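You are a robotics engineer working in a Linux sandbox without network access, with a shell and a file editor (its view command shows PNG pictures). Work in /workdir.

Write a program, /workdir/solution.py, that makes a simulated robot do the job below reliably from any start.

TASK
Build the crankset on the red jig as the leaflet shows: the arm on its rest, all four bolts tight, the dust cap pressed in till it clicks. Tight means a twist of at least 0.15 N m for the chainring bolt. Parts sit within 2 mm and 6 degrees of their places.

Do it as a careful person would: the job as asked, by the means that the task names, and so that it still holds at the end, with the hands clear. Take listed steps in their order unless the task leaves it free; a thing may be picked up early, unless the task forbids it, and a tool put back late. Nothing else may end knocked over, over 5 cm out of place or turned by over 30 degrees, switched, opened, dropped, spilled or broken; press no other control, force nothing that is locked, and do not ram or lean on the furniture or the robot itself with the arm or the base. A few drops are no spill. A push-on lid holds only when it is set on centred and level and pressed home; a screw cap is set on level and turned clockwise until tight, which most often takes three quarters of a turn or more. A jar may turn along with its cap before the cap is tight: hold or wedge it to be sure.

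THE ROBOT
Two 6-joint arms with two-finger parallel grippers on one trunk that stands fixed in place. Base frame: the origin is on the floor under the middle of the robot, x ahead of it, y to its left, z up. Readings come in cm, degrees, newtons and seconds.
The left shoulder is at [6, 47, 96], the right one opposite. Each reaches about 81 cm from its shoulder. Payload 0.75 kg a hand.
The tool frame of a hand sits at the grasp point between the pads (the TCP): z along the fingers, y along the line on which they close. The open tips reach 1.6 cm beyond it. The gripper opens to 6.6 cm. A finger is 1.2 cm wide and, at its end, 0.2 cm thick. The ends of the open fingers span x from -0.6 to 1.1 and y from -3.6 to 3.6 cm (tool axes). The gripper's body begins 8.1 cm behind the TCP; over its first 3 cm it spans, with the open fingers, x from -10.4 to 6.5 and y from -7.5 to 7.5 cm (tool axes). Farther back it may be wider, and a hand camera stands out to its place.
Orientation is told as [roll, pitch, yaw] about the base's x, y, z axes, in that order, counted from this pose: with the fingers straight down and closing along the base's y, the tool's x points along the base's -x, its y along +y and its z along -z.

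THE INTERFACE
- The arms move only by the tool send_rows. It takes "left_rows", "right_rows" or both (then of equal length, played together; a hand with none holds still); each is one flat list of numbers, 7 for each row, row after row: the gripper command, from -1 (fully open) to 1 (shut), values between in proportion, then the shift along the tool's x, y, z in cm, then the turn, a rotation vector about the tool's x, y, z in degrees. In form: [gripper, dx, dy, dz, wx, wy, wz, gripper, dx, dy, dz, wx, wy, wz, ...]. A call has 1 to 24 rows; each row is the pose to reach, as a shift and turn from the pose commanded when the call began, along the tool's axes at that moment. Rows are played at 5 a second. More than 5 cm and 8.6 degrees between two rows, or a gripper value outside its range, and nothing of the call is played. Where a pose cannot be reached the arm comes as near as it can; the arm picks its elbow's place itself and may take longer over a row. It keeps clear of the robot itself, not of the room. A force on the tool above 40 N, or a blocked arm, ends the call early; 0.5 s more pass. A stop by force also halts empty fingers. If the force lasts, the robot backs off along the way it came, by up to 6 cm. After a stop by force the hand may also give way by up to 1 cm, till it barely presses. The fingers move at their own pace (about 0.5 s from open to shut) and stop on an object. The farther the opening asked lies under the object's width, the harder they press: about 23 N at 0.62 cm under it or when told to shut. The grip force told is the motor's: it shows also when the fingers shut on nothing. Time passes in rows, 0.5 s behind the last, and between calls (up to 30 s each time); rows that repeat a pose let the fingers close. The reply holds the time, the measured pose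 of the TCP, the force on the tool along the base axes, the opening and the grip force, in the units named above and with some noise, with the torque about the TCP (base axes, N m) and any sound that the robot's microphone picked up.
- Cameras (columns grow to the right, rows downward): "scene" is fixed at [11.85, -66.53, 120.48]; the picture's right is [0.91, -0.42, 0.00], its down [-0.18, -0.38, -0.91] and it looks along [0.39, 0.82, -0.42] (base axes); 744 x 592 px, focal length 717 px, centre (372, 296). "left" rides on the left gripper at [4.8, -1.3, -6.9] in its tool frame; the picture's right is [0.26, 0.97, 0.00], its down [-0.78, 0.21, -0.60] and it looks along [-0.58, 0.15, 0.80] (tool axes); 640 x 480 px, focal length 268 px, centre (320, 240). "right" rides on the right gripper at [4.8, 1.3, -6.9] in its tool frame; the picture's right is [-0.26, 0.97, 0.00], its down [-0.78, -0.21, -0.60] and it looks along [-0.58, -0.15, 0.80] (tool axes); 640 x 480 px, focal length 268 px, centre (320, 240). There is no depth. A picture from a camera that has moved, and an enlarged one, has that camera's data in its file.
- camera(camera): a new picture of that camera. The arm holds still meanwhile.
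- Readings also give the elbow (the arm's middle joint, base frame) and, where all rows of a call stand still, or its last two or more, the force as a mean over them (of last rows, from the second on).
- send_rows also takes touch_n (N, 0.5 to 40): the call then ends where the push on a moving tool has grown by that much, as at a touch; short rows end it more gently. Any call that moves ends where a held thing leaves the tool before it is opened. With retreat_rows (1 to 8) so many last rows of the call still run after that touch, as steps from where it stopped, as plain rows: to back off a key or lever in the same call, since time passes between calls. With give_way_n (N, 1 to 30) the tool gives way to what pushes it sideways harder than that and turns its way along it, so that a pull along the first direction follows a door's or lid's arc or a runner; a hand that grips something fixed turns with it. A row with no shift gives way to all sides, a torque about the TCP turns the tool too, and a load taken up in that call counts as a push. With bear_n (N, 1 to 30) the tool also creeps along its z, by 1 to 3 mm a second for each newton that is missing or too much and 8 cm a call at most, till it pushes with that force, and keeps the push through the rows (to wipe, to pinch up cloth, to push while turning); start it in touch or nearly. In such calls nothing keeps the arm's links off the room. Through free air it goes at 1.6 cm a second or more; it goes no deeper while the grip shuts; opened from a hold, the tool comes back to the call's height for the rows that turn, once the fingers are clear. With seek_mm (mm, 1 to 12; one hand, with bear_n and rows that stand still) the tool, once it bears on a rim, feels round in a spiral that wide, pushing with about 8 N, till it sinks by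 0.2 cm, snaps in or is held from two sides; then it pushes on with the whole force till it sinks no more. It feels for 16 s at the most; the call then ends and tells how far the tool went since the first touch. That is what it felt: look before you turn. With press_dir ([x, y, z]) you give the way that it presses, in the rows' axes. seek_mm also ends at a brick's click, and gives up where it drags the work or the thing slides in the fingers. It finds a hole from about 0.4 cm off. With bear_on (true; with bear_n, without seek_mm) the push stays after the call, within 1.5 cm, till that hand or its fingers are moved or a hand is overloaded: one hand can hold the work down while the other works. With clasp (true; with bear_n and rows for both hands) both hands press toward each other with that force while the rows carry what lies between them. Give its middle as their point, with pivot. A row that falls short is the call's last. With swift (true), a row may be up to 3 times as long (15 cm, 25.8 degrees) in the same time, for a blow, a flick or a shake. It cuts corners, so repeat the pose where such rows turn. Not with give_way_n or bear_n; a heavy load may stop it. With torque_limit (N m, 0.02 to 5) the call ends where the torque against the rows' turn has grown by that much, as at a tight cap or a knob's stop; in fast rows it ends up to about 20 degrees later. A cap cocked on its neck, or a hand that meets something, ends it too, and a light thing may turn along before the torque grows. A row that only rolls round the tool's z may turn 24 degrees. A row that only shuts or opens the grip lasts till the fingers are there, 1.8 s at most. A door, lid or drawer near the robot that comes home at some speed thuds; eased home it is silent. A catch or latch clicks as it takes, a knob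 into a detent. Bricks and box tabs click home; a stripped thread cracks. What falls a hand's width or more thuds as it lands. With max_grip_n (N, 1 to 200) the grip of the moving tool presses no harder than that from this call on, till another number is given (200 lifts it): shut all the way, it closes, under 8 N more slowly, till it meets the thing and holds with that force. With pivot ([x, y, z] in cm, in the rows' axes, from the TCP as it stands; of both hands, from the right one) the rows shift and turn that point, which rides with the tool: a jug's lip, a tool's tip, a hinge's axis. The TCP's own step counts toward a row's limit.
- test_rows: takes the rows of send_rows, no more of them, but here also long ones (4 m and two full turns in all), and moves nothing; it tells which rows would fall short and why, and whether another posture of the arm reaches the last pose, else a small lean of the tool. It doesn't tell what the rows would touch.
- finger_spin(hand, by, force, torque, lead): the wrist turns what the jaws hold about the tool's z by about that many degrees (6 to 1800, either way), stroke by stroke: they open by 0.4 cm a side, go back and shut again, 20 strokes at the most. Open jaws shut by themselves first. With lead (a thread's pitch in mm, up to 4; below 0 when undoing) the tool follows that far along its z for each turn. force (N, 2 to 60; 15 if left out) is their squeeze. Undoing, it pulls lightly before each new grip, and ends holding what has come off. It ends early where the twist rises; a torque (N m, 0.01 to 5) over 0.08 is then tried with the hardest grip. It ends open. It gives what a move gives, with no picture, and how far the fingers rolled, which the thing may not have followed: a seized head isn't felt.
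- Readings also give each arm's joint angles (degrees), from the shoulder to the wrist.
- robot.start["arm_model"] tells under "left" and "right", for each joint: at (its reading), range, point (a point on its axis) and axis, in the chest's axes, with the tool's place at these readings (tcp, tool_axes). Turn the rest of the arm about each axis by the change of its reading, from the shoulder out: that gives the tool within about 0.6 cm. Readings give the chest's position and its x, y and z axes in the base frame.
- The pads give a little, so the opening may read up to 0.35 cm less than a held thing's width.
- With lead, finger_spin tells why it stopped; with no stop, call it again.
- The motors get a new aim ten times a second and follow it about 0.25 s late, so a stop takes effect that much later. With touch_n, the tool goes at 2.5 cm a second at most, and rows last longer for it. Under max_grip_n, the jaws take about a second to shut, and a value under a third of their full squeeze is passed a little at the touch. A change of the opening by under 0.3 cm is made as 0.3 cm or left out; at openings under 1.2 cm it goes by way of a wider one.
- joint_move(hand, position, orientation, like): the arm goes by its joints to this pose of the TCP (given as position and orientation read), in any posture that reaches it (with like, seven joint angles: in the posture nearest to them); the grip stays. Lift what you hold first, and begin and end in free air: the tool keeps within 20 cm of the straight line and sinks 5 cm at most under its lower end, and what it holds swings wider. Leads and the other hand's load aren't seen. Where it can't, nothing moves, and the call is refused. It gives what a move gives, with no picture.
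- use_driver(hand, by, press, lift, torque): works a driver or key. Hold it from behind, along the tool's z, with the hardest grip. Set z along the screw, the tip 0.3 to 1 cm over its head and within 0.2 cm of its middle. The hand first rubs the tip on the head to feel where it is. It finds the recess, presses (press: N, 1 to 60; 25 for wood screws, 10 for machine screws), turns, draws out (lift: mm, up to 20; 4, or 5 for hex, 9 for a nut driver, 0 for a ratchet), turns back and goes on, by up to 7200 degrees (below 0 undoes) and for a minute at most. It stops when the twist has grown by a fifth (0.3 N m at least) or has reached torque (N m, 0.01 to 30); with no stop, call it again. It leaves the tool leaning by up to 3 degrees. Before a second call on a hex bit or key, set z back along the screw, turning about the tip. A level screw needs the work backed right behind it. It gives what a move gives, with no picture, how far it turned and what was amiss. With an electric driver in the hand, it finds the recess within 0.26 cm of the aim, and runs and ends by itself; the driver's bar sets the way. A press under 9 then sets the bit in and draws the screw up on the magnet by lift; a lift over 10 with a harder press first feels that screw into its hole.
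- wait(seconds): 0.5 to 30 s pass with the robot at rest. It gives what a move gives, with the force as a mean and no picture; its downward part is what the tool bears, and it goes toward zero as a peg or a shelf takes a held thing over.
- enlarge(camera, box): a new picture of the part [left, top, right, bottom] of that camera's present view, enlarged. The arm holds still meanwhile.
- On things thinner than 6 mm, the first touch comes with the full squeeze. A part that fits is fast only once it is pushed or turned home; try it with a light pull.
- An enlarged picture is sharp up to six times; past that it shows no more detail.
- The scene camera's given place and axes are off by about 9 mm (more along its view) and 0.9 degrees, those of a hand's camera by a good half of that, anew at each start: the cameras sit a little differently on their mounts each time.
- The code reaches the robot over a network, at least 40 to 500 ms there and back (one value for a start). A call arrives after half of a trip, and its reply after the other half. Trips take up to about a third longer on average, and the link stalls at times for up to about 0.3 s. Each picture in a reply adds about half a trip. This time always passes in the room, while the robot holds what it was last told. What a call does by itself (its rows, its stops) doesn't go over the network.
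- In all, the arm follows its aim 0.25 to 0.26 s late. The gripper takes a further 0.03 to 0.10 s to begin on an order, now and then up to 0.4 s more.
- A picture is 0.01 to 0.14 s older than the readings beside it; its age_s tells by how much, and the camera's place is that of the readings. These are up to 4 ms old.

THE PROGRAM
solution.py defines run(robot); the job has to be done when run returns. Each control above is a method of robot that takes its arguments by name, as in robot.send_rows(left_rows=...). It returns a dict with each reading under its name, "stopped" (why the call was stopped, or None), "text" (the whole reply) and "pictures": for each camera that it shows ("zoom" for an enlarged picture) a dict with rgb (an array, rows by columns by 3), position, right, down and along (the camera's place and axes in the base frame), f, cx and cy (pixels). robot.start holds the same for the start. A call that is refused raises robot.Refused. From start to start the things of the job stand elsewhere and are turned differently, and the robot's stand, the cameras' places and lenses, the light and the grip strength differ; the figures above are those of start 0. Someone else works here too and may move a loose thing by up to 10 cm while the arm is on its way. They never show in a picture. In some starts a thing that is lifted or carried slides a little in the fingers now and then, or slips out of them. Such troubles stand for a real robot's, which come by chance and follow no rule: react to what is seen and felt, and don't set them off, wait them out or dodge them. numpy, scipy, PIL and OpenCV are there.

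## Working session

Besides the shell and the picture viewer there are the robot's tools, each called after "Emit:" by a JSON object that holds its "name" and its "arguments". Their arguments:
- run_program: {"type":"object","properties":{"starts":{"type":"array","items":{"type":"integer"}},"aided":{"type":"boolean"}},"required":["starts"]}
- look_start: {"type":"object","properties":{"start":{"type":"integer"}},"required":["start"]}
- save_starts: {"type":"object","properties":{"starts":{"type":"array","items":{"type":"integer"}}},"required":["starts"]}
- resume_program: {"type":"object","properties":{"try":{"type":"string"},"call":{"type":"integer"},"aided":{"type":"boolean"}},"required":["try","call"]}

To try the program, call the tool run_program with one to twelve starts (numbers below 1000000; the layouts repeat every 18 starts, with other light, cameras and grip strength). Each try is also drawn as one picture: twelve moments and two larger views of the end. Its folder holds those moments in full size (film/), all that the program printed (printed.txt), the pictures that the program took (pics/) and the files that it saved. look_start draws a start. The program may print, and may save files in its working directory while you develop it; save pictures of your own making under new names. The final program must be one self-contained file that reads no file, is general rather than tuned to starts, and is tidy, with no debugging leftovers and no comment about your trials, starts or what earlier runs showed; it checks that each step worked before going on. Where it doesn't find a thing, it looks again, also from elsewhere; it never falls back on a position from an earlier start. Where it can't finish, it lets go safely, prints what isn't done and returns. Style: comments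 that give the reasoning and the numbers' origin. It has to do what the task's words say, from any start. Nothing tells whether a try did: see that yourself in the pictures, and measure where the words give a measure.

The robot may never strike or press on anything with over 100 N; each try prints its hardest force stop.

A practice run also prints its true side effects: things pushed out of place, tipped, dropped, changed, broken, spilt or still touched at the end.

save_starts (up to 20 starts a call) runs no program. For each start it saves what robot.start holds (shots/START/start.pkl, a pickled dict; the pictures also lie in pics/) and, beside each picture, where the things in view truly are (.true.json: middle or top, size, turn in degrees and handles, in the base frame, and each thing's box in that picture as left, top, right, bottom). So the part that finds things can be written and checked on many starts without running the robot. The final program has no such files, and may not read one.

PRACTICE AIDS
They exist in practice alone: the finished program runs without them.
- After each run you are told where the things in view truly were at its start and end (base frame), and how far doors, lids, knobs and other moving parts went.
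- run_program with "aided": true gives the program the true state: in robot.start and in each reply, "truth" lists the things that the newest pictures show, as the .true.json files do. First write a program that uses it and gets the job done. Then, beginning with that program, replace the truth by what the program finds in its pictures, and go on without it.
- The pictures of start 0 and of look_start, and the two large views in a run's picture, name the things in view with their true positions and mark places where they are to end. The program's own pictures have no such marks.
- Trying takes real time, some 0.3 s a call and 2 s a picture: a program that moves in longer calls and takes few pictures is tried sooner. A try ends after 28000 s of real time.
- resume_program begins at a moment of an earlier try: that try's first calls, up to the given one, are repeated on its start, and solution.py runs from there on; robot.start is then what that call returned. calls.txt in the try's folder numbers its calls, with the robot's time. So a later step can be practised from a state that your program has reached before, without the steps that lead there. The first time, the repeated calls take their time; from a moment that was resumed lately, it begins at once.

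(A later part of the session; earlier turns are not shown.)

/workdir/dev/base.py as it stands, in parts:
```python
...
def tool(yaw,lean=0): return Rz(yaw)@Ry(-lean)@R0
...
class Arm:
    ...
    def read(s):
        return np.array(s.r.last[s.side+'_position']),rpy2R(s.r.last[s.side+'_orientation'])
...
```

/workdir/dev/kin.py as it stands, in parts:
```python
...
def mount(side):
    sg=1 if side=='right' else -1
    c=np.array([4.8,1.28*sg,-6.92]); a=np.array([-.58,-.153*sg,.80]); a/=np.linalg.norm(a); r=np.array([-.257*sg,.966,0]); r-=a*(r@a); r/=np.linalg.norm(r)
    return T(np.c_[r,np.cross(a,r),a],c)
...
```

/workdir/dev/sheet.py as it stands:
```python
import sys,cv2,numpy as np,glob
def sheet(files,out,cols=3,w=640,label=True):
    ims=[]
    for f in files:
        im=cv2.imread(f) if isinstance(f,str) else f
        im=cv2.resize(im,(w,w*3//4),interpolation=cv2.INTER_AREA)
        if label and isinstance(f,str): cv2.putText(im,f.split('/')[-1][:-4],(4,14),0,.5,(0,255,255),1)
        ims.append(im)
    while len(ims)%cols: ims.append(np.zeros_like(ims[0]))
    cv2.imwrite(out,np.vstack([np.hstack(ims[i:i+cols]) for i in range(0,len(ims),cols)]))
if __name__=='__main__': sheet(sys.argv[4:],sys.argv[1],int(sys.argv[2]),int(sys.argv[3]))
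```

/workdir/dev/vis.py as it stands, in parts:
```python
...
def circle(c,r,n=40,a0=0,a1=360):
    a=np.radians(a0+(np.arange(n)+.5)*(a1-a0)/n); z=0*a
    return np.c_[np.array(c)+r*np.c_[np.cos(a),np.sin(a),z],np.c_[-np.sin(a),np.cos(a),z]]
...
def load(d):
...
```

View /tmp/a.png

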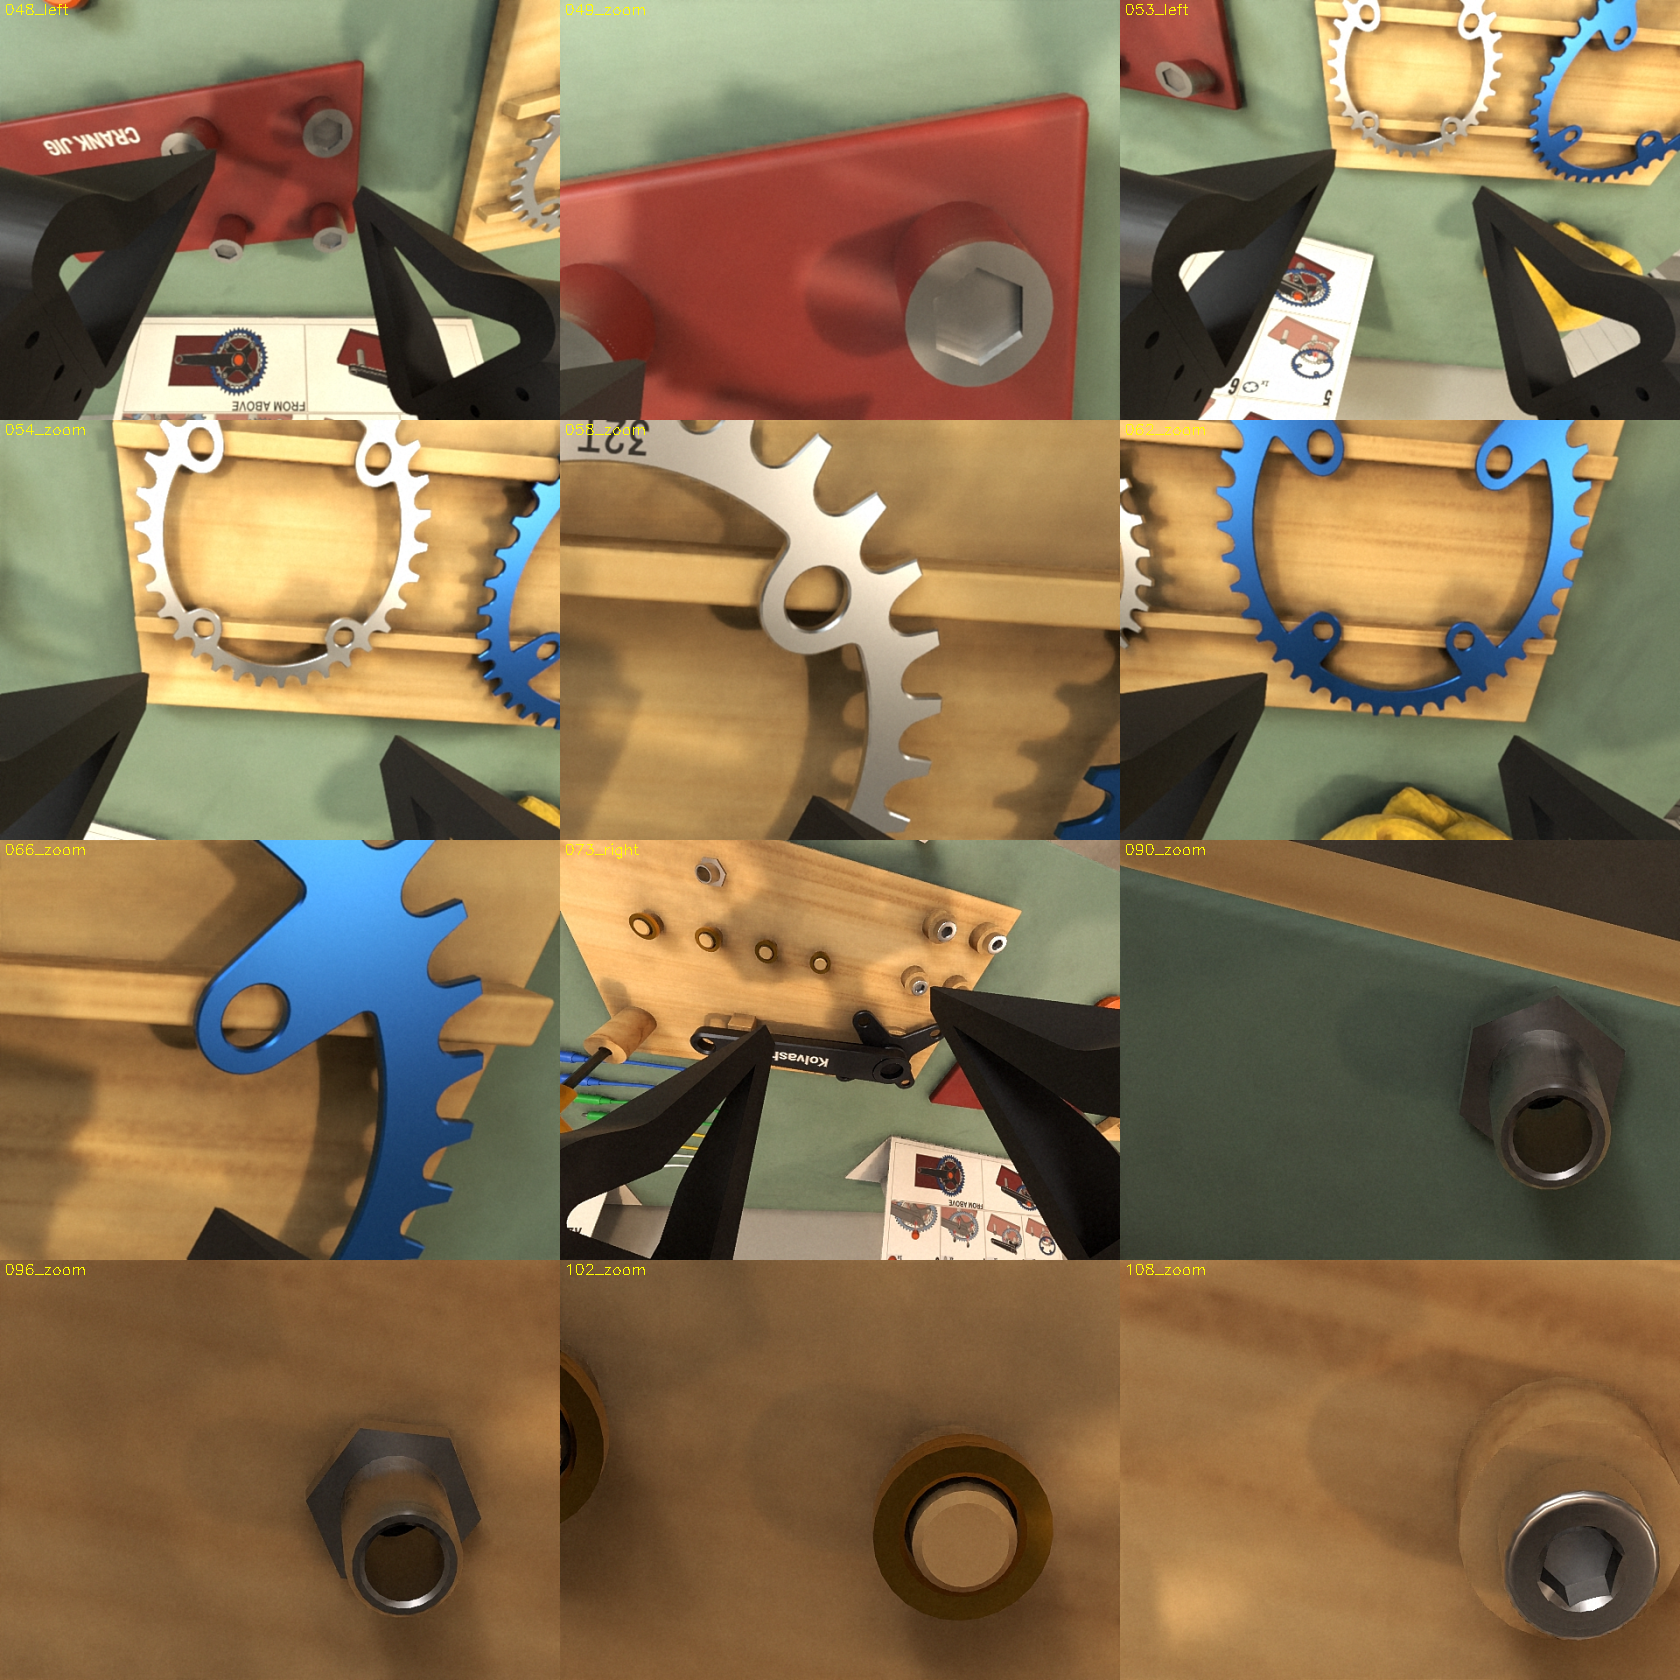

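```bash
cd /workdir; mkdir -p src; cat > src/a_geom.py <<'EOF'
import cv2
import numpy as np
from scipy.optimize import least_squares
from scipy.spatial.transform import Rotation

cv2.setNumThreads(1)

# ---------------------------------------------------------------------------------------------
# Geometry.  Lengths are in cm, angles in degrees, poses are 4 x 4 matrices.
# ---------------------------------------------------------------------------------------------

inv = np.linalg.inv
norm = np.linalg.norm
UP = np.array([0.0, 0.0, 1.0])
FINGERS_DOWN = np.diag([-1.0, 1.0, -1.0, 1.0])  # the tool at roll = pitch = yaw = 0


def shift(x=0.0, y=0.0, z=0.0):
    m = np.eye(4)
    m[:3, 3] = x, y, z
    return m


def turn(axis, angle):
    """Rotation about the x (0), y (1) or z (2) axis."""
    c, s = np.cos(np.radians(angle)), np.sin(np.radians(angle))
    i, j = (axis + 1) % 3, (axis + 2) % 3
    m = np.eye(4)
    m[i, i], m[i, j], m[j, i], m[j, j] = c, -s, s, c
    return m


def flat(x, y, z, yaw=0.0):
    """Pose of a thing that lies level."""
    return shift(x, y, z) @ turn(2, yaw)


def from_steps(v):
    """Pose(s) from [shift, rotation vector]."""
    v = np.asarray(v, float)
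    m = np.tile(np.eye(4), v.shape[:-1] + (1, 1))
    m[..., :3, :3] = Rotation.from_rotvec(v[..., 3:], degrees=True).as_matrix()
    m[..., :3, 3] = v[..., :3]
    return m


def to_steps(m):
    return np.r_[m[:3, 3], Rotation.from_matrix(m[:3, :3]).as_rotvec(degrees=True)]


def apply(m, points):
    return np.asarray(points, float) @ m[:3, :3].T + m[:3, 3]


def place_of(m):
    return m[:3, 3].copy()


def yaw_of(m):
    return np.degrees(np.arctan2(m[1, 0], m[0, 0]))


def tilt_of(m):
    return np.degrees(np.arccos(np.clip(m[2, 2], -1, 1)))


def wrap(angle, period=360.0):
    return (angle + period / 2) % period - period / 2


def polar(radius, angle, z=0.0):
    a = np.radians(angle)
    return np.stack(np.broadcast_arrays(radius * np.cos(a), radius * np.sin(a), z), -1)


def frame(x_axis, y_axis, z_axis, origin):
    """The nearest proper pose to three rounded axes."""
    u, _, v = np.linalg.svd(np.array([x_axis, y_axis, z_axis], float).T)
    m = shift(*origin)
    m[:3, :3] = u @ v
    return m


def tool_axes(heading, lean):
    """Fingers down, but leaning about their closing line so that they point toward `heading`."""
    return turn(2, heading) @ turn(1, -lean) @ FINGERS_DOWN


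EOF
cat > src/b_kin.py <<'EOF'
# ---------------------------------------------------------------------------------------------
# Kinematics.  Link lengths are those of robot.start["arm_model"].
# ---------------------------------------------------------------------------------------------

LINKS = ((2, (0, 0, 0)), (1, (6, 0, 30)), (1, (20, 0, 0)),
         (0, (10, 0, 0)), (1, (10.5, 0, 0)), (0, (9.47, 0, 0)))
UPPER_ARM, FOREARM, HAND = np.hypot(6, 30), 30.0, 19.97
KINK = np.degrees(np.arctan2(6, 30))
FLANGE_TO_TOOL = turn(1, 90)


def forward(shoulder, q):
    """Tool pose for waist, shoulder, elbow, forearm roll, wrist pitch and wrist roll."""
    m = shift(*shoulder)
    for (axis, link), angle in zip(LINKS, q - np.array([0, 0, 90, 0, 0, 0])):
        m = m @ turn(axis, angle) @ shift(*link)
    return m @ FLANGE_TO_TOOL


def wrist_of(tool):
    return tool[:3, 3] - HAND * tool[:3, 2]


def backward(shoulder, tool):
    """The joint angles for a tool pose, elbow up."""
    w = wrist_of(tool) - shoulder
    waist = np.degrees(np.arctan2(w[1], w[0]))
    bend = np.arccos(np.clip((w @ w - UPPER_ARM ** 2 - FOREARM ** 2)
                             / (2 * UPPER_ARM * FOREARM), -1, 1))
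    lift = np.degrees(np.arctan2(np.hypot(w[0], w[1]), w[2])
                      - np.arctan2(FOREARM * np.sin(bend), UPPER_ARM + FOREARM * np.cos(bend)))
    lift, elbow = lift - KINK, np.degrees(bend) + KINK
    r = ((turn(2, waist) @ turn(1, lift + elbow - 90)).T @ tool @ FLANGE_TO_TOOL.T)[:3, :3]
    wrist = np.arctan2(r[1, 0], -r[2, 0]), np.arccos(np.clip(r[0, 0], -1, 1)), \
        np.arctan2(r[0, 1], r[0, 2])
    return np.r_[waist, lift, elbow, np.degrees(wrist)]


def nominal_mount(side):
    """Hand camera in the tool frame, as the interface gives it."""
    s = 1 if side == "right" else -1
    along, right = np.array([-0.58, -0.153 * s, 0.80]), np.array([-0.257 * s, 0.966, 0])
    return frame(right, np.cross(along, right), along, (4.8, 1.28 * s, -6.92))


def read_pose(reply, side):
    m = shift(*reply[side + "_position"])
    m[:3, :3] = Rotation.from_euler("xyz", reply[side + "_orientation"], degrees=True).as_matrix()
    return m @ FINGERS_DOWN


def camera_pose(picture):
    return frame(picture["right"], picture["down"], picture["along"], picture["position"])


EOF
cat > /tmp/t.py <<'EOF'
import pickle,sys
exec(open('src/a_geom.py').read()+open('src/b_kin.py').read())
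np.set_printoptions(precision=3,suppress=True,linewidth=170)
for k in (0,7,13):
    log=pickle.load(open(f'runs/004_start{k}/log.pkl','rb'))
    out={'left':[],'right':[]}
    for n,a,r in log:
        if 'left_position' in r: last=r
        if n=='camera':
            s=a['camera']; p=r['pictures'][s]
            A=read_pose(last,s); B=camera_pose(p)@inv(nominal_mount(s))
            sh=np.array([6,47 if s=='left' else -47,96.])
            assert np.abs(forward(sh,backward(sh,A))-A).max()<1e-6
            out[s].append(np.r_[B[:3,3]-A[:3,3],to_steps(inv(A)@B),to_steps(B@inv(A))[3:]])
    for s in out:
        o=np.array(out[s]); print(k,s,'\n mean',o.mean(0),'\n std ',o.std(0))
print(p['position'],p['right'],last['right_position'],last['right_orientation'])
st=log[0][2]; print(st['arm_model']['left'])
print(last['text'])
EOF
python3 /tmp/t.py
```

```text
0 left 
 mean [ 0.04  -0.031 -0.073 -0.029 -0.011  0.074  0.023  0.196  0.099  0.033  0.106 -0.101] 
 std  [0.021 0.018 0.017 0.034 0.033 0.017 0.045 0.054 0.055 0.131 0.119 0.055]
0 right 
 mean [ 0.003 -0.044  0.075  0.015 -0.041 -0.076 -0.002  0.179  0.037 -0.088  0.155 -0.037] 
 std  [0.016 0.018 0.029 0.019 0.014 0.03  0.025 0.04  0.033 0.03  0.042 0.031]
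7 left 
 mean [ 0.022 -0.03  -0.075 -0.018 -0.009  0.076  0.02   0.261  0.037  0.068  0.178 -0.036] 
 std  [0.015 0.017 0.016 0.024 0.029 0.017 0.042 0.031 0.044 0.131 0.134 0.043]
7 right 
 mean [-0.022 -0.028  0.051  0.028 -0.009 -0.054 -0.072  0.233 -0.064 -0.061  0.221  0.071] 
 std  [0.013 0.021 0.016 0.02  0.014 0.017 0.032 0.045 0.027 0.09  0.029 0.026]
13 left 
 mean [ 0.009 -0.051 -0.09  -0.011 -0.024  0.091  0.073  0.223  0.123 -0.004  0.166 -0.128] 
 std  [0.016 0.015 0.018 0.034 0.031 0.019 0.043 0.045 0.042 0.122 0.122 0.044]
13 right 
 mean [-0.03  -0.041  0.072  0.035 -0.023 -0.074 -0.009  0.263  0.016 -0.123  0.226 -0.018] 
 std  [0.017 0.016 0.021 0.027 0.021 0.018 0.024 0.021 0.029 0.06  0.023 0.03 ]
[ 28.43 -13.55  94.81] [-0.264  0.965 -0.006] [33.28, -12.24, 87.81] [-0.4, -0.2, 30.2]
{'at': [54.71, 29.35, 0.0, 57.89, 0.06, 93.85, 54.35], 'range': [[-175.0, 175.0], [-104.0, 70.0], [0.0, 0.0], [2.0, 178.0], [-175.0, 175.0], [-105.0, 126.0], [-175.0, 175.0]], 'point': [[6.0, 47.0, -4.8], [6.0, 47.0, 0.0], [6.0, 47.0, 0.0], [17.49, 30.76, 23.23], [29.03, 14.46, 24.2], [34.8, 6.3, 24.68], [34.68, 6.46, 14.2]], 'axis': [[0.0, 0.0, -1.0], [0.8163, 0.5777, 0.0], [0.0, 0.0, 0.0], [0.8163, 0.5777, 0.0], [-0.577, 0.8153, -0.0482], [0.8163, 0.5776, -0.001], [0.0119, -0.0149, 0.9998]], 'slides': [False, False, False, False, False, False, False], 'tcp': [34.57, 6.6, 4.71], 'tool_axes': [[-0.9999, 0.0056, 0.0111], [0.0057, 0.9999, 0.0149], [-0.0111, 0.0149, -0.9998]]}
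time: 54.4
left_position: [35.03, 34.9, 99.75]
left_orientation: [-0.6, 0.4, -0.1]
left_contact_force: [4.9, -1.9, -0.9]
left_ft_torque: [-0.07, -0.09, -0.01]
left_width: 6.6
left_grip_force: 0.0
left_joint angles: [22.2, -7.0, 0.0, 110.0, 0.7, 77.1, 21.9]
left_elbow: [8.1, 46.09, 126.49]
right_position: [33.28, -12.24, 87.81]
right_orientation: [-0.4, -0.2, 30.2]
right_contact_force: [-6.5, -7.8, -0.8]
right_ft_torque: [0.2, -0.19, 0.06]
right_width: 6.6
right_grip_force: 0.0
right_joint angles: [52.1, 23.3, 0.0, 93.3, -0.5, 63.4, 22.0]
right_elbow: [16.69, -33.3, 121.18]
right joints allow a turn about the tool's z of: [150.0, -190.0]
chest position: [0.0, -0.01, 96.0]
chest axes: [[1.0, 0.0, 0.0], [0.0, 1.0, 0.0], [0.0, 0.0, 1.0]]
```

```bash
cd /workdir; cat > /tmp/t.py <<'EOF'
import pickle,sys
exec(open('src/a_geom.py').read()+open('src/b_kin.py').read())
np.set_printoptions(precision=3,suppress=True,linewidth=170)
D={'left':[],'right':[]}
for i,k in enumerate((0,5,7,13)):
    log=pickle.load(open(f'runs/004_start{k}/log.pkl','rb'))
    for n,a,r in log:
        if 'left_position' in r: last=r
        if n=='camera':
            s=a['camera']; D[s].append((i,read_pose(last,s),camera_pose(r['pictures'][s])))
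for s in D:
    def res(v):
        X=nominal_mount(s)@from_steps(v[:6])
        return np.array([to_steps(inv(shift(*v[6+3*i:9+3*i])@A@X)@C) for i,A,C in D[s]])
    v=least_squares(lambda v:np.r_[(res(v)*[1,1,1,.3,.3,.3]).ravel(),v*.05],np.zeros(18)).x
    print(s,(nominal_mount(s)@from_steps(v[:6]))[:3].T,v[6:],res(v).std(0))
    S=[]
    for k in range(36):
        st=pickle.load(open(f'shots/{k}/start.pkl','rb')); S.append((inv(read_pose(st,s))@camera_pose(st['pictures'][s]))[:3].T)
    print(np.mean(S,0),np.std(S,0)[3])
EOF
python3 /tmp/t.py
```

```text
left [[ 0.256  0.967 -0.   ]
 [-0.776  0.205 -0.597]
 [-0.577  0.153  0.802]
 [ 4.779 -1.266 -6.929]] [ 0.037 -0.034 -0.065 -0.015  0.044 -0.064  0.028 -0.039 -0.062  0.014 -0.045 -0.078] [0.016 0.016 0.017 0.058 0.069 0.052]
[[ 0.256  0.967  0.   ]
 [-0.776  0.205 -0.597]
 [-0.577  0.152  0.802]
 [ 4.783 -1.264 -6.865]] [0.032 0.033 0.013]
right [[-0.257  0.967  0.   ]
 [-0.775 -0.206 -0.597]
 [-0.577 -0.153  0.802]
 [ 4.793  1.275 -6.932]] [ 0.012 -0.03   0.079  0.043  0.027  0.07  -0.003 -0.027  0.062 -0.013 -0.024  0.086] [0.017 0.019 0.017 0.06  0.052 0.046]
[[-0.256  0.967  0.   ]
 [-0.776 -0.205 -0.597]
 [-0.577 -0.153  0.802]
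 [ 4.782  1.26  -7.002]] [0.028 0.024 0.016]
```

```bash
cd /workdir; python3 - <<'EOF'
s=open('src/b_kin.py').read()
a=s.index('def nominal_mount'); b=s.index('def read_pose')
s=s[:a]+'''def nominal_mount(side):
    """Hand camera in the tool frame, as the pictures' data give it."""
    s = 1 if side == "right" else -1
    return frame((-0.256 * s, 0.967, 0), (-0.776, -0.205 * s, -0.597),
                 (-0.577, -0.153 * s, 0.802), (4.785, 1.265 * s, -6.93))


'''+s[b:]
open('src/b_kin.py','w').write(s)
EOF
cat > src/c_vision.py <<'EOF'
# ---------------------------------------------------------------------------------------------
# Seeing.  The metal parts mirror their surroundings, so they are found by their edges: a shape
# is a list of edge points with their directions, which is matched and then fitted to a picture.
# ---------------------------------------------------------------------------------------------


def arc(centre, radius, count, start=0.0, end=360.0):
    a = start + (np.arange(count) + 0.5) * (end - start) / count
    return np.c_[np.asarray(centre) + polar(radius, a), polar(1.0, a + 90)]


def segment(a, b, count, margin=0.1):
    a, b = np.asarray(a, float), np.asarray(b, float)
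    t = np.linspace(margin, 1 - margin, count)[:, None] if count > 1 else np.array([[0.5]])
    return np.c_[a + t * (b - a), np.tile((b - a) / norm(b - a), (count, 1))]


def moved(m, edges):
    return np.c_[apply(m, edges[:, :3]), edges[:, 3:] @ m[:3, :3].T]


def prism(corners, bottom, top, eye, count, margin=0.1):
    """Top edges of an upright prism (corners counter-clockwise), and the foot where it shows."""
    edges = []
    for a, b in zip(corners, np.roll(corners, -1, 0)):
        edges.append(segment((*a[:2], top), (*b[:2], top), count, margin))
        if (eye[0] - a[0]) * (b[1] - a[1]) - (eye[1] - a[1]) * (b[0] - a[0]) > 0:
            edges.append(segment((*a[:2], bottom), (*b[:2], bottom), count, margin))
    return np.vstack(edges)


def drum(x, y, radius, bottom, top, eye, count, foot=True, sides=3):
    """Top rim of an upright cylinder, its two side lines and the near arc of its foot."""
    edges = [arc((x, y, top), radius, count)]
    far = np.hypot(eye[0] - x, eye[1] - y)
    if far > 1.3 * radius:
        toward = np.degrees(np.arctan2(eye[1] - y, eye[0] - x))
        half = np.degrees(np.arccos(radius / far))
        for a in (toward - half, toward + half) if sides else ():
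            p = polar(radius, a) + (x, y, 0)
            edges.append(segment(p + bottom * UP, p + top * UP, sides, 0.15))
        if foot:
            edges.append(arc((x, y, bottom), radius, count // 3, toward - half, toward + half))
    return np.vstack(edges)


def unhidden(edges, eye, drums):
    """Leave out the points that lie behind upright cylinders (x, y, radius, bottom, top)."""
    p, keep = edges[:, :3], np.ones(len(edges), bool)
    d = eye - p
    a = (d[:, :2] ** 2).sum(1) + 1e-9
    dz = np.where(np.abs(d[:, 2]) < 1e-9, 1e-9, d[:, 2])
    for x, y, radius, bottom, top in drums:
        o = p[:, :2] - (x, y)
        b = (o * d[:, :2]).sum(1)
        room = b * b - a * ((o * o).sum(1) - (radius - 0.01) ** 2)
        root = np.sqrt(np.maximum(room, 0))
        t0, t1 = (bottom + 0.01 - p[:, 2]) / dz, (top - 0.01 - p[:, 2]) / dz
        enter = np.maximum.reduce([(-b - root) / a, np.minimum(t0, t1), 0 * a])
        keep &= (room <= 0) | (enter >= np.minimum((-b + root) / a, np.maximum(t0, t1)))
    return edges[keep]


def finger_faces(width):
    """Both fingers as bodies bounded by planes (outward normal, offset), in the tool frame."""
    bodies = []
    for s in (1, -1):
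        normals = np.array([(0, 0, 1), (0, -s, -0.097), (0, s, 0.45), (1, 0, 0.215),
                            (-1, 0, 0.352)])
        points = np.array([(0, 0, 1.6), (0, s * width / 2, 1.6), (0, s * (width / 2 + 0.25), 1.6),
                           (0.8, 0, 1.6), (-0.15, 0, 1.6)])
        bodies.append((normals, (normals * points).sum(1)))
    return bodies


def sample(image, at, border=cv2.BORDER_REPLICATE):
    at = at.astype(np.float32)
    if at.ndim == 2:
        return sample(image, at[:, None], border)[:, 0] if len(at) else image[:0, 0]
    return np.concatenate([cv2.remap(image, at[i:i + 30000, :, 0], at[i:i + 30000, :, 1],
                                     cv2.INTER_LINEAR, borderMode=border)
                           for i in range(0, len(at), 30000)])


class View:
    """A hand camera's picture, with the arm's joint angles when it was taken."""

    def __init__(self, arm, picture):
        self.arm, self.width = arm, arm.width
        self.rgb = np.asarray(picture["rgb"])
        self.f = picture["f"]
        self.centre = np.array([picture["cx"], picture["cy"]]) - 0.5
        self.size = np.array(self.rgb.shape[1::-1])
        self.q = backward(arm.shoulder, camera_pose(picture) @ inv(nominal_mount(arm.side)))
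        # The square root evens out edges in light and in shade.
        self.image = cv2.GaussianBlur(np.sqrt(self.rgb.astype(np.float32) / 255), (0, 0), 0.8)
        self.flows = {}

    @property
    def tool(self):
        return forward(self.arm.shoulder, self.q + self.arm.offsets)

    @property
    def camera(self):
        return self.tool @ self.arm.mount

    def project(self, in_camera):
        return self.centre + self.f * in_camera[..., :2] / np.maximum(in_camera[..., 2:], 0.3)

    def pixels(self, points):
        p = np.asarray(points, float)
        return self.project(apply(inv(self.camera), p.reshape(-1, 3))).reshape(p.shape[:-1] + (2,))

    def on_level(self, pixels, z):
        """Where the rays through these pixels meet the level z."""
        c, p = self.camera, (np.asarray(pixels, float) - self.centre) / self.f
        rays = np.concatenate([p, np.ones(p.shape[:-1] + (1,))], -1) @ c[:3, :3].T
        return c[:3, 3] + rays * ((z - c[2, 3]) / np.minimum(rays[..., 2:], -1e-3))

    def shows(self, points, margin=0.04):
        """Which of these points lie in the picture and not behind a finger."""
        u = self.pixels(points)
        seen = np.all((u > 3) & (u < self.size - 4), -1)
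        p = apply(inv(self.tool), points)
        d = self.arm.mount[:3, 3] - p
        for normals, offsets in finger_faces(self.width):
            room = offsets + margin - p @ normals.T
            rate = d @ normals.T
            t = room / np.where(np.abs(rate) < 1e-9, 1e-9, rate)
            seen &= np.where(rate < 0, t, 0).max(-1).clip(0) >= np.where(rate >= 0, t, 1).min(-1)
        return seen

    def trace(self, m, edges):
        """Pixels and picture normals of edge points whose frame is m in the camera's."""
        u = self.project(apply(m, edges[:, :3]))
        d = self.project(apply(m, edges[:, :3] + 0.01 * edges[:, 3:])) - u
        d /= norm(d, axis=1)[:, None] + 1e-12
        return u, np.c_[d[:, 1], -d[:, 0]]

    def edges_of(self, shape, pose):
        edges = shape(apply(inv(pose), self.camera[:3, 3]))
        return edges[self.shows(apply(pose, edges[:, :3]))]

    def scale(self, point):
        """Pixels to the cm at that point."""
        return self.f / max(apply(inv(self.camera), point)[2], 1.0)

    def flow(self, blur):
        """Edge direction at each pixel (as a doubled angle), the same for weak and strong edges."""
        if blur not in self.flows:
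            if 0 not in self.flows:
                gx, gy = (cv2.Sobel(self.image, -1, *k, scale=1 / 8) for k in ((1, 0), (0, 1)))
                xx, xy, yy = (gx * gx).sum(2), (gx * gy).sum(2), (gy * gy).sum(2)
                grain = 6 * np.median((xx + yy)[::4, ::4]) + 4e-5
                self.flows[0] = np.dstack([xx - yy, 2 * xy]) / (xx + yy + grain)[..., None]
            if blur:
                self.flows[blur] = cv2.GaussianBlur(self.flows[0], (0, 0), blur)
        return self.flows[blur]

    def nearest_edges(self, u, n, reach, image=None):
        """The strongest step within `reach` pixels along each normal; near ones count more."""
        s = np.arange(-np.ceil(reach) - 1.5, np.ceil(reach) + 1.51, 0.5)
        v = sample(self.image if image is None else image, u[:, None] + n[:, None] * s[:, None])
        g = (v[:, 4:] - v[:, :-4]) / 2
        g = norm(g, axis=2) if g.ndim == 3 else np.maximum(g, 0)
        s, rows = s[2:-2], np.arange(len(u))
        peaks = (g[:, 1:-1] >= g[:, :-2]) & (g[:, 1:-1] >= g[:, 2:])
        k = np.argmax(peaks * np.sqrt(g[:, 1:-1]) * np.exp(-0.5 * (s[1:-1] / reach) ** 2), 1) + 1
        a, b, c = g[rows, k - 1], g[rows, k], g[rows, k + 1]
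        off = s[k] + 0.5 * np.clip(0.5 * (a - c) / np.minimum(a - 2 * b + c, -1e-9), -1, 1)
        found = u + n * off[:, None]
        along = (sample(self.flow(0), found) * doubled(n)).sum(1)
        return found, peaks[rows, k - 1] & (along > 0.35)


def doubled(n):
    return np.stack([n[..., 0] ** 2 - n[..., 1] ** 2, 2 * n[..., 0] * n[..., 1]], -1)


def likeness(view, edges, poses, blur):
    """For each of many poses, how well the picture's edges run along the shape's (-1 to 1)."""
    m = (inv(view.camera) @ poses).astype(np.float32)
    e = edges.astype(np.float32)
    p = e[:, :3] @ m[:, :3, :3].transpose(0, 2, 1) + m[:, None, :3, 3]
    t = e[:, 3:] @ m[:, :3, :3].transpose(0, 2, 1)
    d = t[..., :2] * p[..., 2:] - p[..., :2] * t[..., 2:]
    d /= np.sqrt(d[..., :1] ** 2 + d[..., 1:] ** 2) + 1e-9
    seen = sample(view.flow(blur), view.project(p), cv2.BORDER_CONSTANT)
    return -(seen * doubled(d)).sum((1, 2)) / max(len(edges), 1)


def climb(score, spread, count=500, rounds=6):
    """Cross-entropy search: draw around the best guesses so far.  score(guesses, 0..1)."""
    rng, spread = np.random.default_rng(0), np.asarray(spread, float)
    guesses = rng.normal(size=(3 * count, len(spread))) * spread
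    guesses[0] = 0
    for i in range(rounds):
        best = guesses[np.argsort(-score(guesses, i / rounds))[:30]]
        scatter = 0.4 * np.cov(best.T) + np.diag(spread ** 2) * 1e-4 + 1e-12 * np.eye(len(spread))
        noise = rng.normal(size=(count, len(spread))) @ np.linalg.cholesky(scatter).T
        guesses = np.vstack([best, best[rng.integers(30, size=count)] + noise])
    return guesses[np.argmax(score(guesses, 0.999))]


class Fit:
    """A shape's pose, the share of its edge points that were found, and those points."""

    def __init__(self, pose, share, seen, sights):
        self.pose, self.share, self.seen, self.sights = pose, share, seen, sights


def fit(views, shape, pose, spread, reaches=(4, 3, 2, 2), prior=None, image=None):
    """Draw a shape onto the nearest edges.  spread: how far it may leave `prior`, in its axes."""
    prior, weight = pose if prior is None else prior, 1 / np.asarray(spread, float) ** 2
    for reach in reaches:
        sights, total = [], 0
        for view in views:
            edges = view.edges_of(shape, pose)
            total += len(edges)
            if len(edges):
                u, n = view.trace(inv(view.camera) @ pose, edges)
                found, ok = view.nearest_edges(u, n, reach, image)
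                sights.append((view, edges[ok, :3], found[ok], n[ok]))
        near = 0
        for _ in range(4):
            h, g, near = np.diag(weight), weight * to_steps(inv(prior) @ pose), 0
            for view, points, found, n in sights:
                m = inv(view.camera) @ pose
                p = apply(m, points)
                miss = ((view.project(p) - found) * n).sum(1)
                pull = (view.f / p[:, 2:]
                        * np.c_[n, -(n * p[:, :2]).sum(1) / p[:, 2]]) @ m[:3, :3]
                j = np.c_[pull, np.radians(np.cross(points, pull))]
                # Neighbouring points err alike, so all of them count as some 30 free ones.
                sigma = max(0.5, reach / 4)
                w = min(1, 30 / max(len(miss), 1)) / (sigma ** 2 + miss ** 2)
                h, g = h + j.T @ (w[:, None] * j), g + j.T @ (w * miss)
                near += (np.abs(miss) < max(0.8, 0.012 * view.scale(pose[:3, 3]))).sum()
            pose = pose @ from_steps(-np.linalg.solve(h, g))
    return Fit(pose, near / max(total, 1), total, sights)


def find(view, shape, guess, spread, prior_spread=None, count=500):
    """Search about a guess, then fit.  The shape is searched in all axes with a spread."""
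    spread = np.asarray(spread, float)
    edges = view.edges_of(shape, guess)
    if len(edges) < 8:
        return Fit(guess, 0.0, len(edges), [])
    edges = edges[::max(1, len(edges) // 110)]
    coarse = 4 if view.scale(guess[:3, 3]) * spread[:2].max() > 12 else 2

    def score(steps, stage):
        blur = (coarse, 2, 1)[int(3 * stage)]
        return (likeness(view, edges, guess @ from_steps(steps), blur)
                - 0.002 * ((steps / spread) ** 2).sum(1))

    pose = guess @ from_steps(climb(score, spread, count))
    return fit([view], shape, pose, spread if prior_spread is None else prior_spread,
               (3, 2, 2), guess)


EOF
cat > dev/off.py <<'EOF'
"""offline harness: loads the modules of src/ and logged pictures"""
import pickle,glob,sys,time,os
for _f in sorted(glob.glob('/workdir/src/[a-y]_*.py')): exec(compile(open(_f).read(),_f,'exec'))
np.set_printoptions(precision=2,suppress=True,linewidth=170)
sys.path.insert(0,'/workdir/dev')
from sheet import sheet
class OArm:
    def __init__(s,side):
        s.side=side; s.shoulder=np.array([6,47 if side=='left' else -47,96.]); s.offsets=np.zeros(6); s.mount=nominal_mount(side); s.width=6.6
def loadrun(d):
    arms={s:OArm(s) for s in('left','right')}; V=[]
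    for i,(n,k,r) in enumerate(pickle.load(open(d+'/log.pkl','rb'))):
        if 'left_position' in r:
            for s in arms: arms[s].width=r[s+'_width']
        for c,p in r['pictures'].items():
            c2=k.get('camera',c)
            if c2=='scene': continue
            v=View(arms[c2],p); v.zoom=c=='zoom'; v.truth=r.get('truth'); v.call=i; V.append(v)
    return arms,V
def canvas(v,k=1,gamma=1.):
    im=np.ascontiguousarray(v.rgb[...,::-1])
    if gamma!=1: im=(255*(im/255.)**gamma).astype('u1')
    return cv2.resize(im,None,fx=k,fy=k,interpolation=cv2.INTER_CUBIC) if k!=1 else im.copy()
def dots(im,u,k=1,col=(0,255,255),r=12):
    for a in u:
        if np.abs(a).max()<3000: cv2.circle(im,(int(((a[0]+.5)*k-.5)*16),int(((a[1]+.5)*k-.5)*16)),r,col,-1,cv2.LINE_AA,4)
    return im
def draw(v,shape,pose,k=1,im=None,col=(0,255,255),gamma=1.,txt=None):
    if im is None: im=canvas(v,k,gamma)
    e=v.edges_of(shape,pose); dots(im,v.pixels(apply(pose,e[:,:3])),k,col,16)
    if txt: cv2.putText(im,txt,(5,25),0,.8,(255,255,0),2)
    return im
def top(v,pose,x0,x1,y0,y1,z,s,grid=1):
    X,Y=np.meshgrid(np.arange(x0,x1,1/s),np.arange(y1,y0,-1/s))
    im=sample(canvas(v,1,.7),v.pixels(apply(pose,np.stack([X,Y,0*X+z],-1))),cv2.BORDER_CONSTANT)
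    if grid:
        for x in np.arange(np.ceil(x0),x1,grid):
            for y in np.arange(np.ceil(y0),y1,grid): cv2.circle(im,(int(round((x-x0)*s)),int(round((y1-y)*s))),2 if x==0 or y==0 else 1,(255,255,0),-1)
    return im
def fitdims(items,make,dims,keys,rounds=(5,4,3,2,2,2,2),verbose=True):
    """items: [views, pose, spread]; joint GN over poses and dims (make(dims)->shape with fixed point count apart from hiding)"""
    for reach in rounds:
        H=np.eye(len(keys))/.3**2; G=np.zeros(len(keys)); K=[]
        for it in items:
            views,pose,spread=it[:3]
            if len(it)<4: it.append(pose)
            rows=[]
            for v in views:
                eye=apply(inv(pose),v.camera[:3,3]); E=make(dims,eye,False); vis=make(dims,eye,True)
                ok=np.isin(E.view([('',float)]*6)[:,0],vis.view([('',float)]*6)[:,0])&v.shows(apply(pose,E[:,:3]))
                m=inv(v.camera)@pose; u,n=v.trace(m,E); q,o=v.nearest_edges(u,n,reach); ok&=o
                f=lambda m,E:((v.project(apply(m,E[ok,:3]))-q[ok])*n[ok]).sum(1)
                r=f(m,E); w=1/np.sqrt(max(.5,reach/4)**2+r**2)*min(1,(60/max(1,len(r)))**.5)
                Jp=[(f(m@from_steps(np.eye(6)[i]*1e-3),E)-r)/1e-3 for i in range(6)]; Js=[]
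                for k in keys:
                    E2=make({**dims,k:dims[k]+1e-4},eye,False); Js.append((f(m,E2)-r)/1e-4 if len(E2)==len(E) else 0*r)
                rows.append(np.c_[np.array(Jp).T,np.array(Js).T,r]*w[:,None])
            rows.append(np.c_[np.diag(1/np.array(spread)),np.zeros((6,len(keys))),to_steps(inv(it[3])@pose)/spread])
            B=np.vstack(rows); k=np.linalg.lstsq(B[:,:6],B[:,6:],rcond=None)[0]; Z=B[:,6:]-B[:,:6]@k
            H+=Z[:,:-1].T@Z[:,:-1]; G+=Z[:,:-1].T@Z[:,-1]; K.append(k)
        d=-np.linalg.solve(H,G)
        for k,x in zip(keys,d): dims[k]+=x
        for it,k in zip(items,K): it[1]=it[1]@from_steps(-k@np.r_[d,1])
    if verbose: print({k:'%.3f(%.3f)'%(dims[k],s) for k,s in zip(keys,np.sqrt(np.diag(inv(H))))})
    return dims
EOF
python3 dev/sheet.py /tmp/a.png 4 420 $(for s in 1 3 8 10 12 22; do echo shots/$s/pics/000_left.png shots/$s/pics/000_right.png; done)
```

```text
(no output)
```

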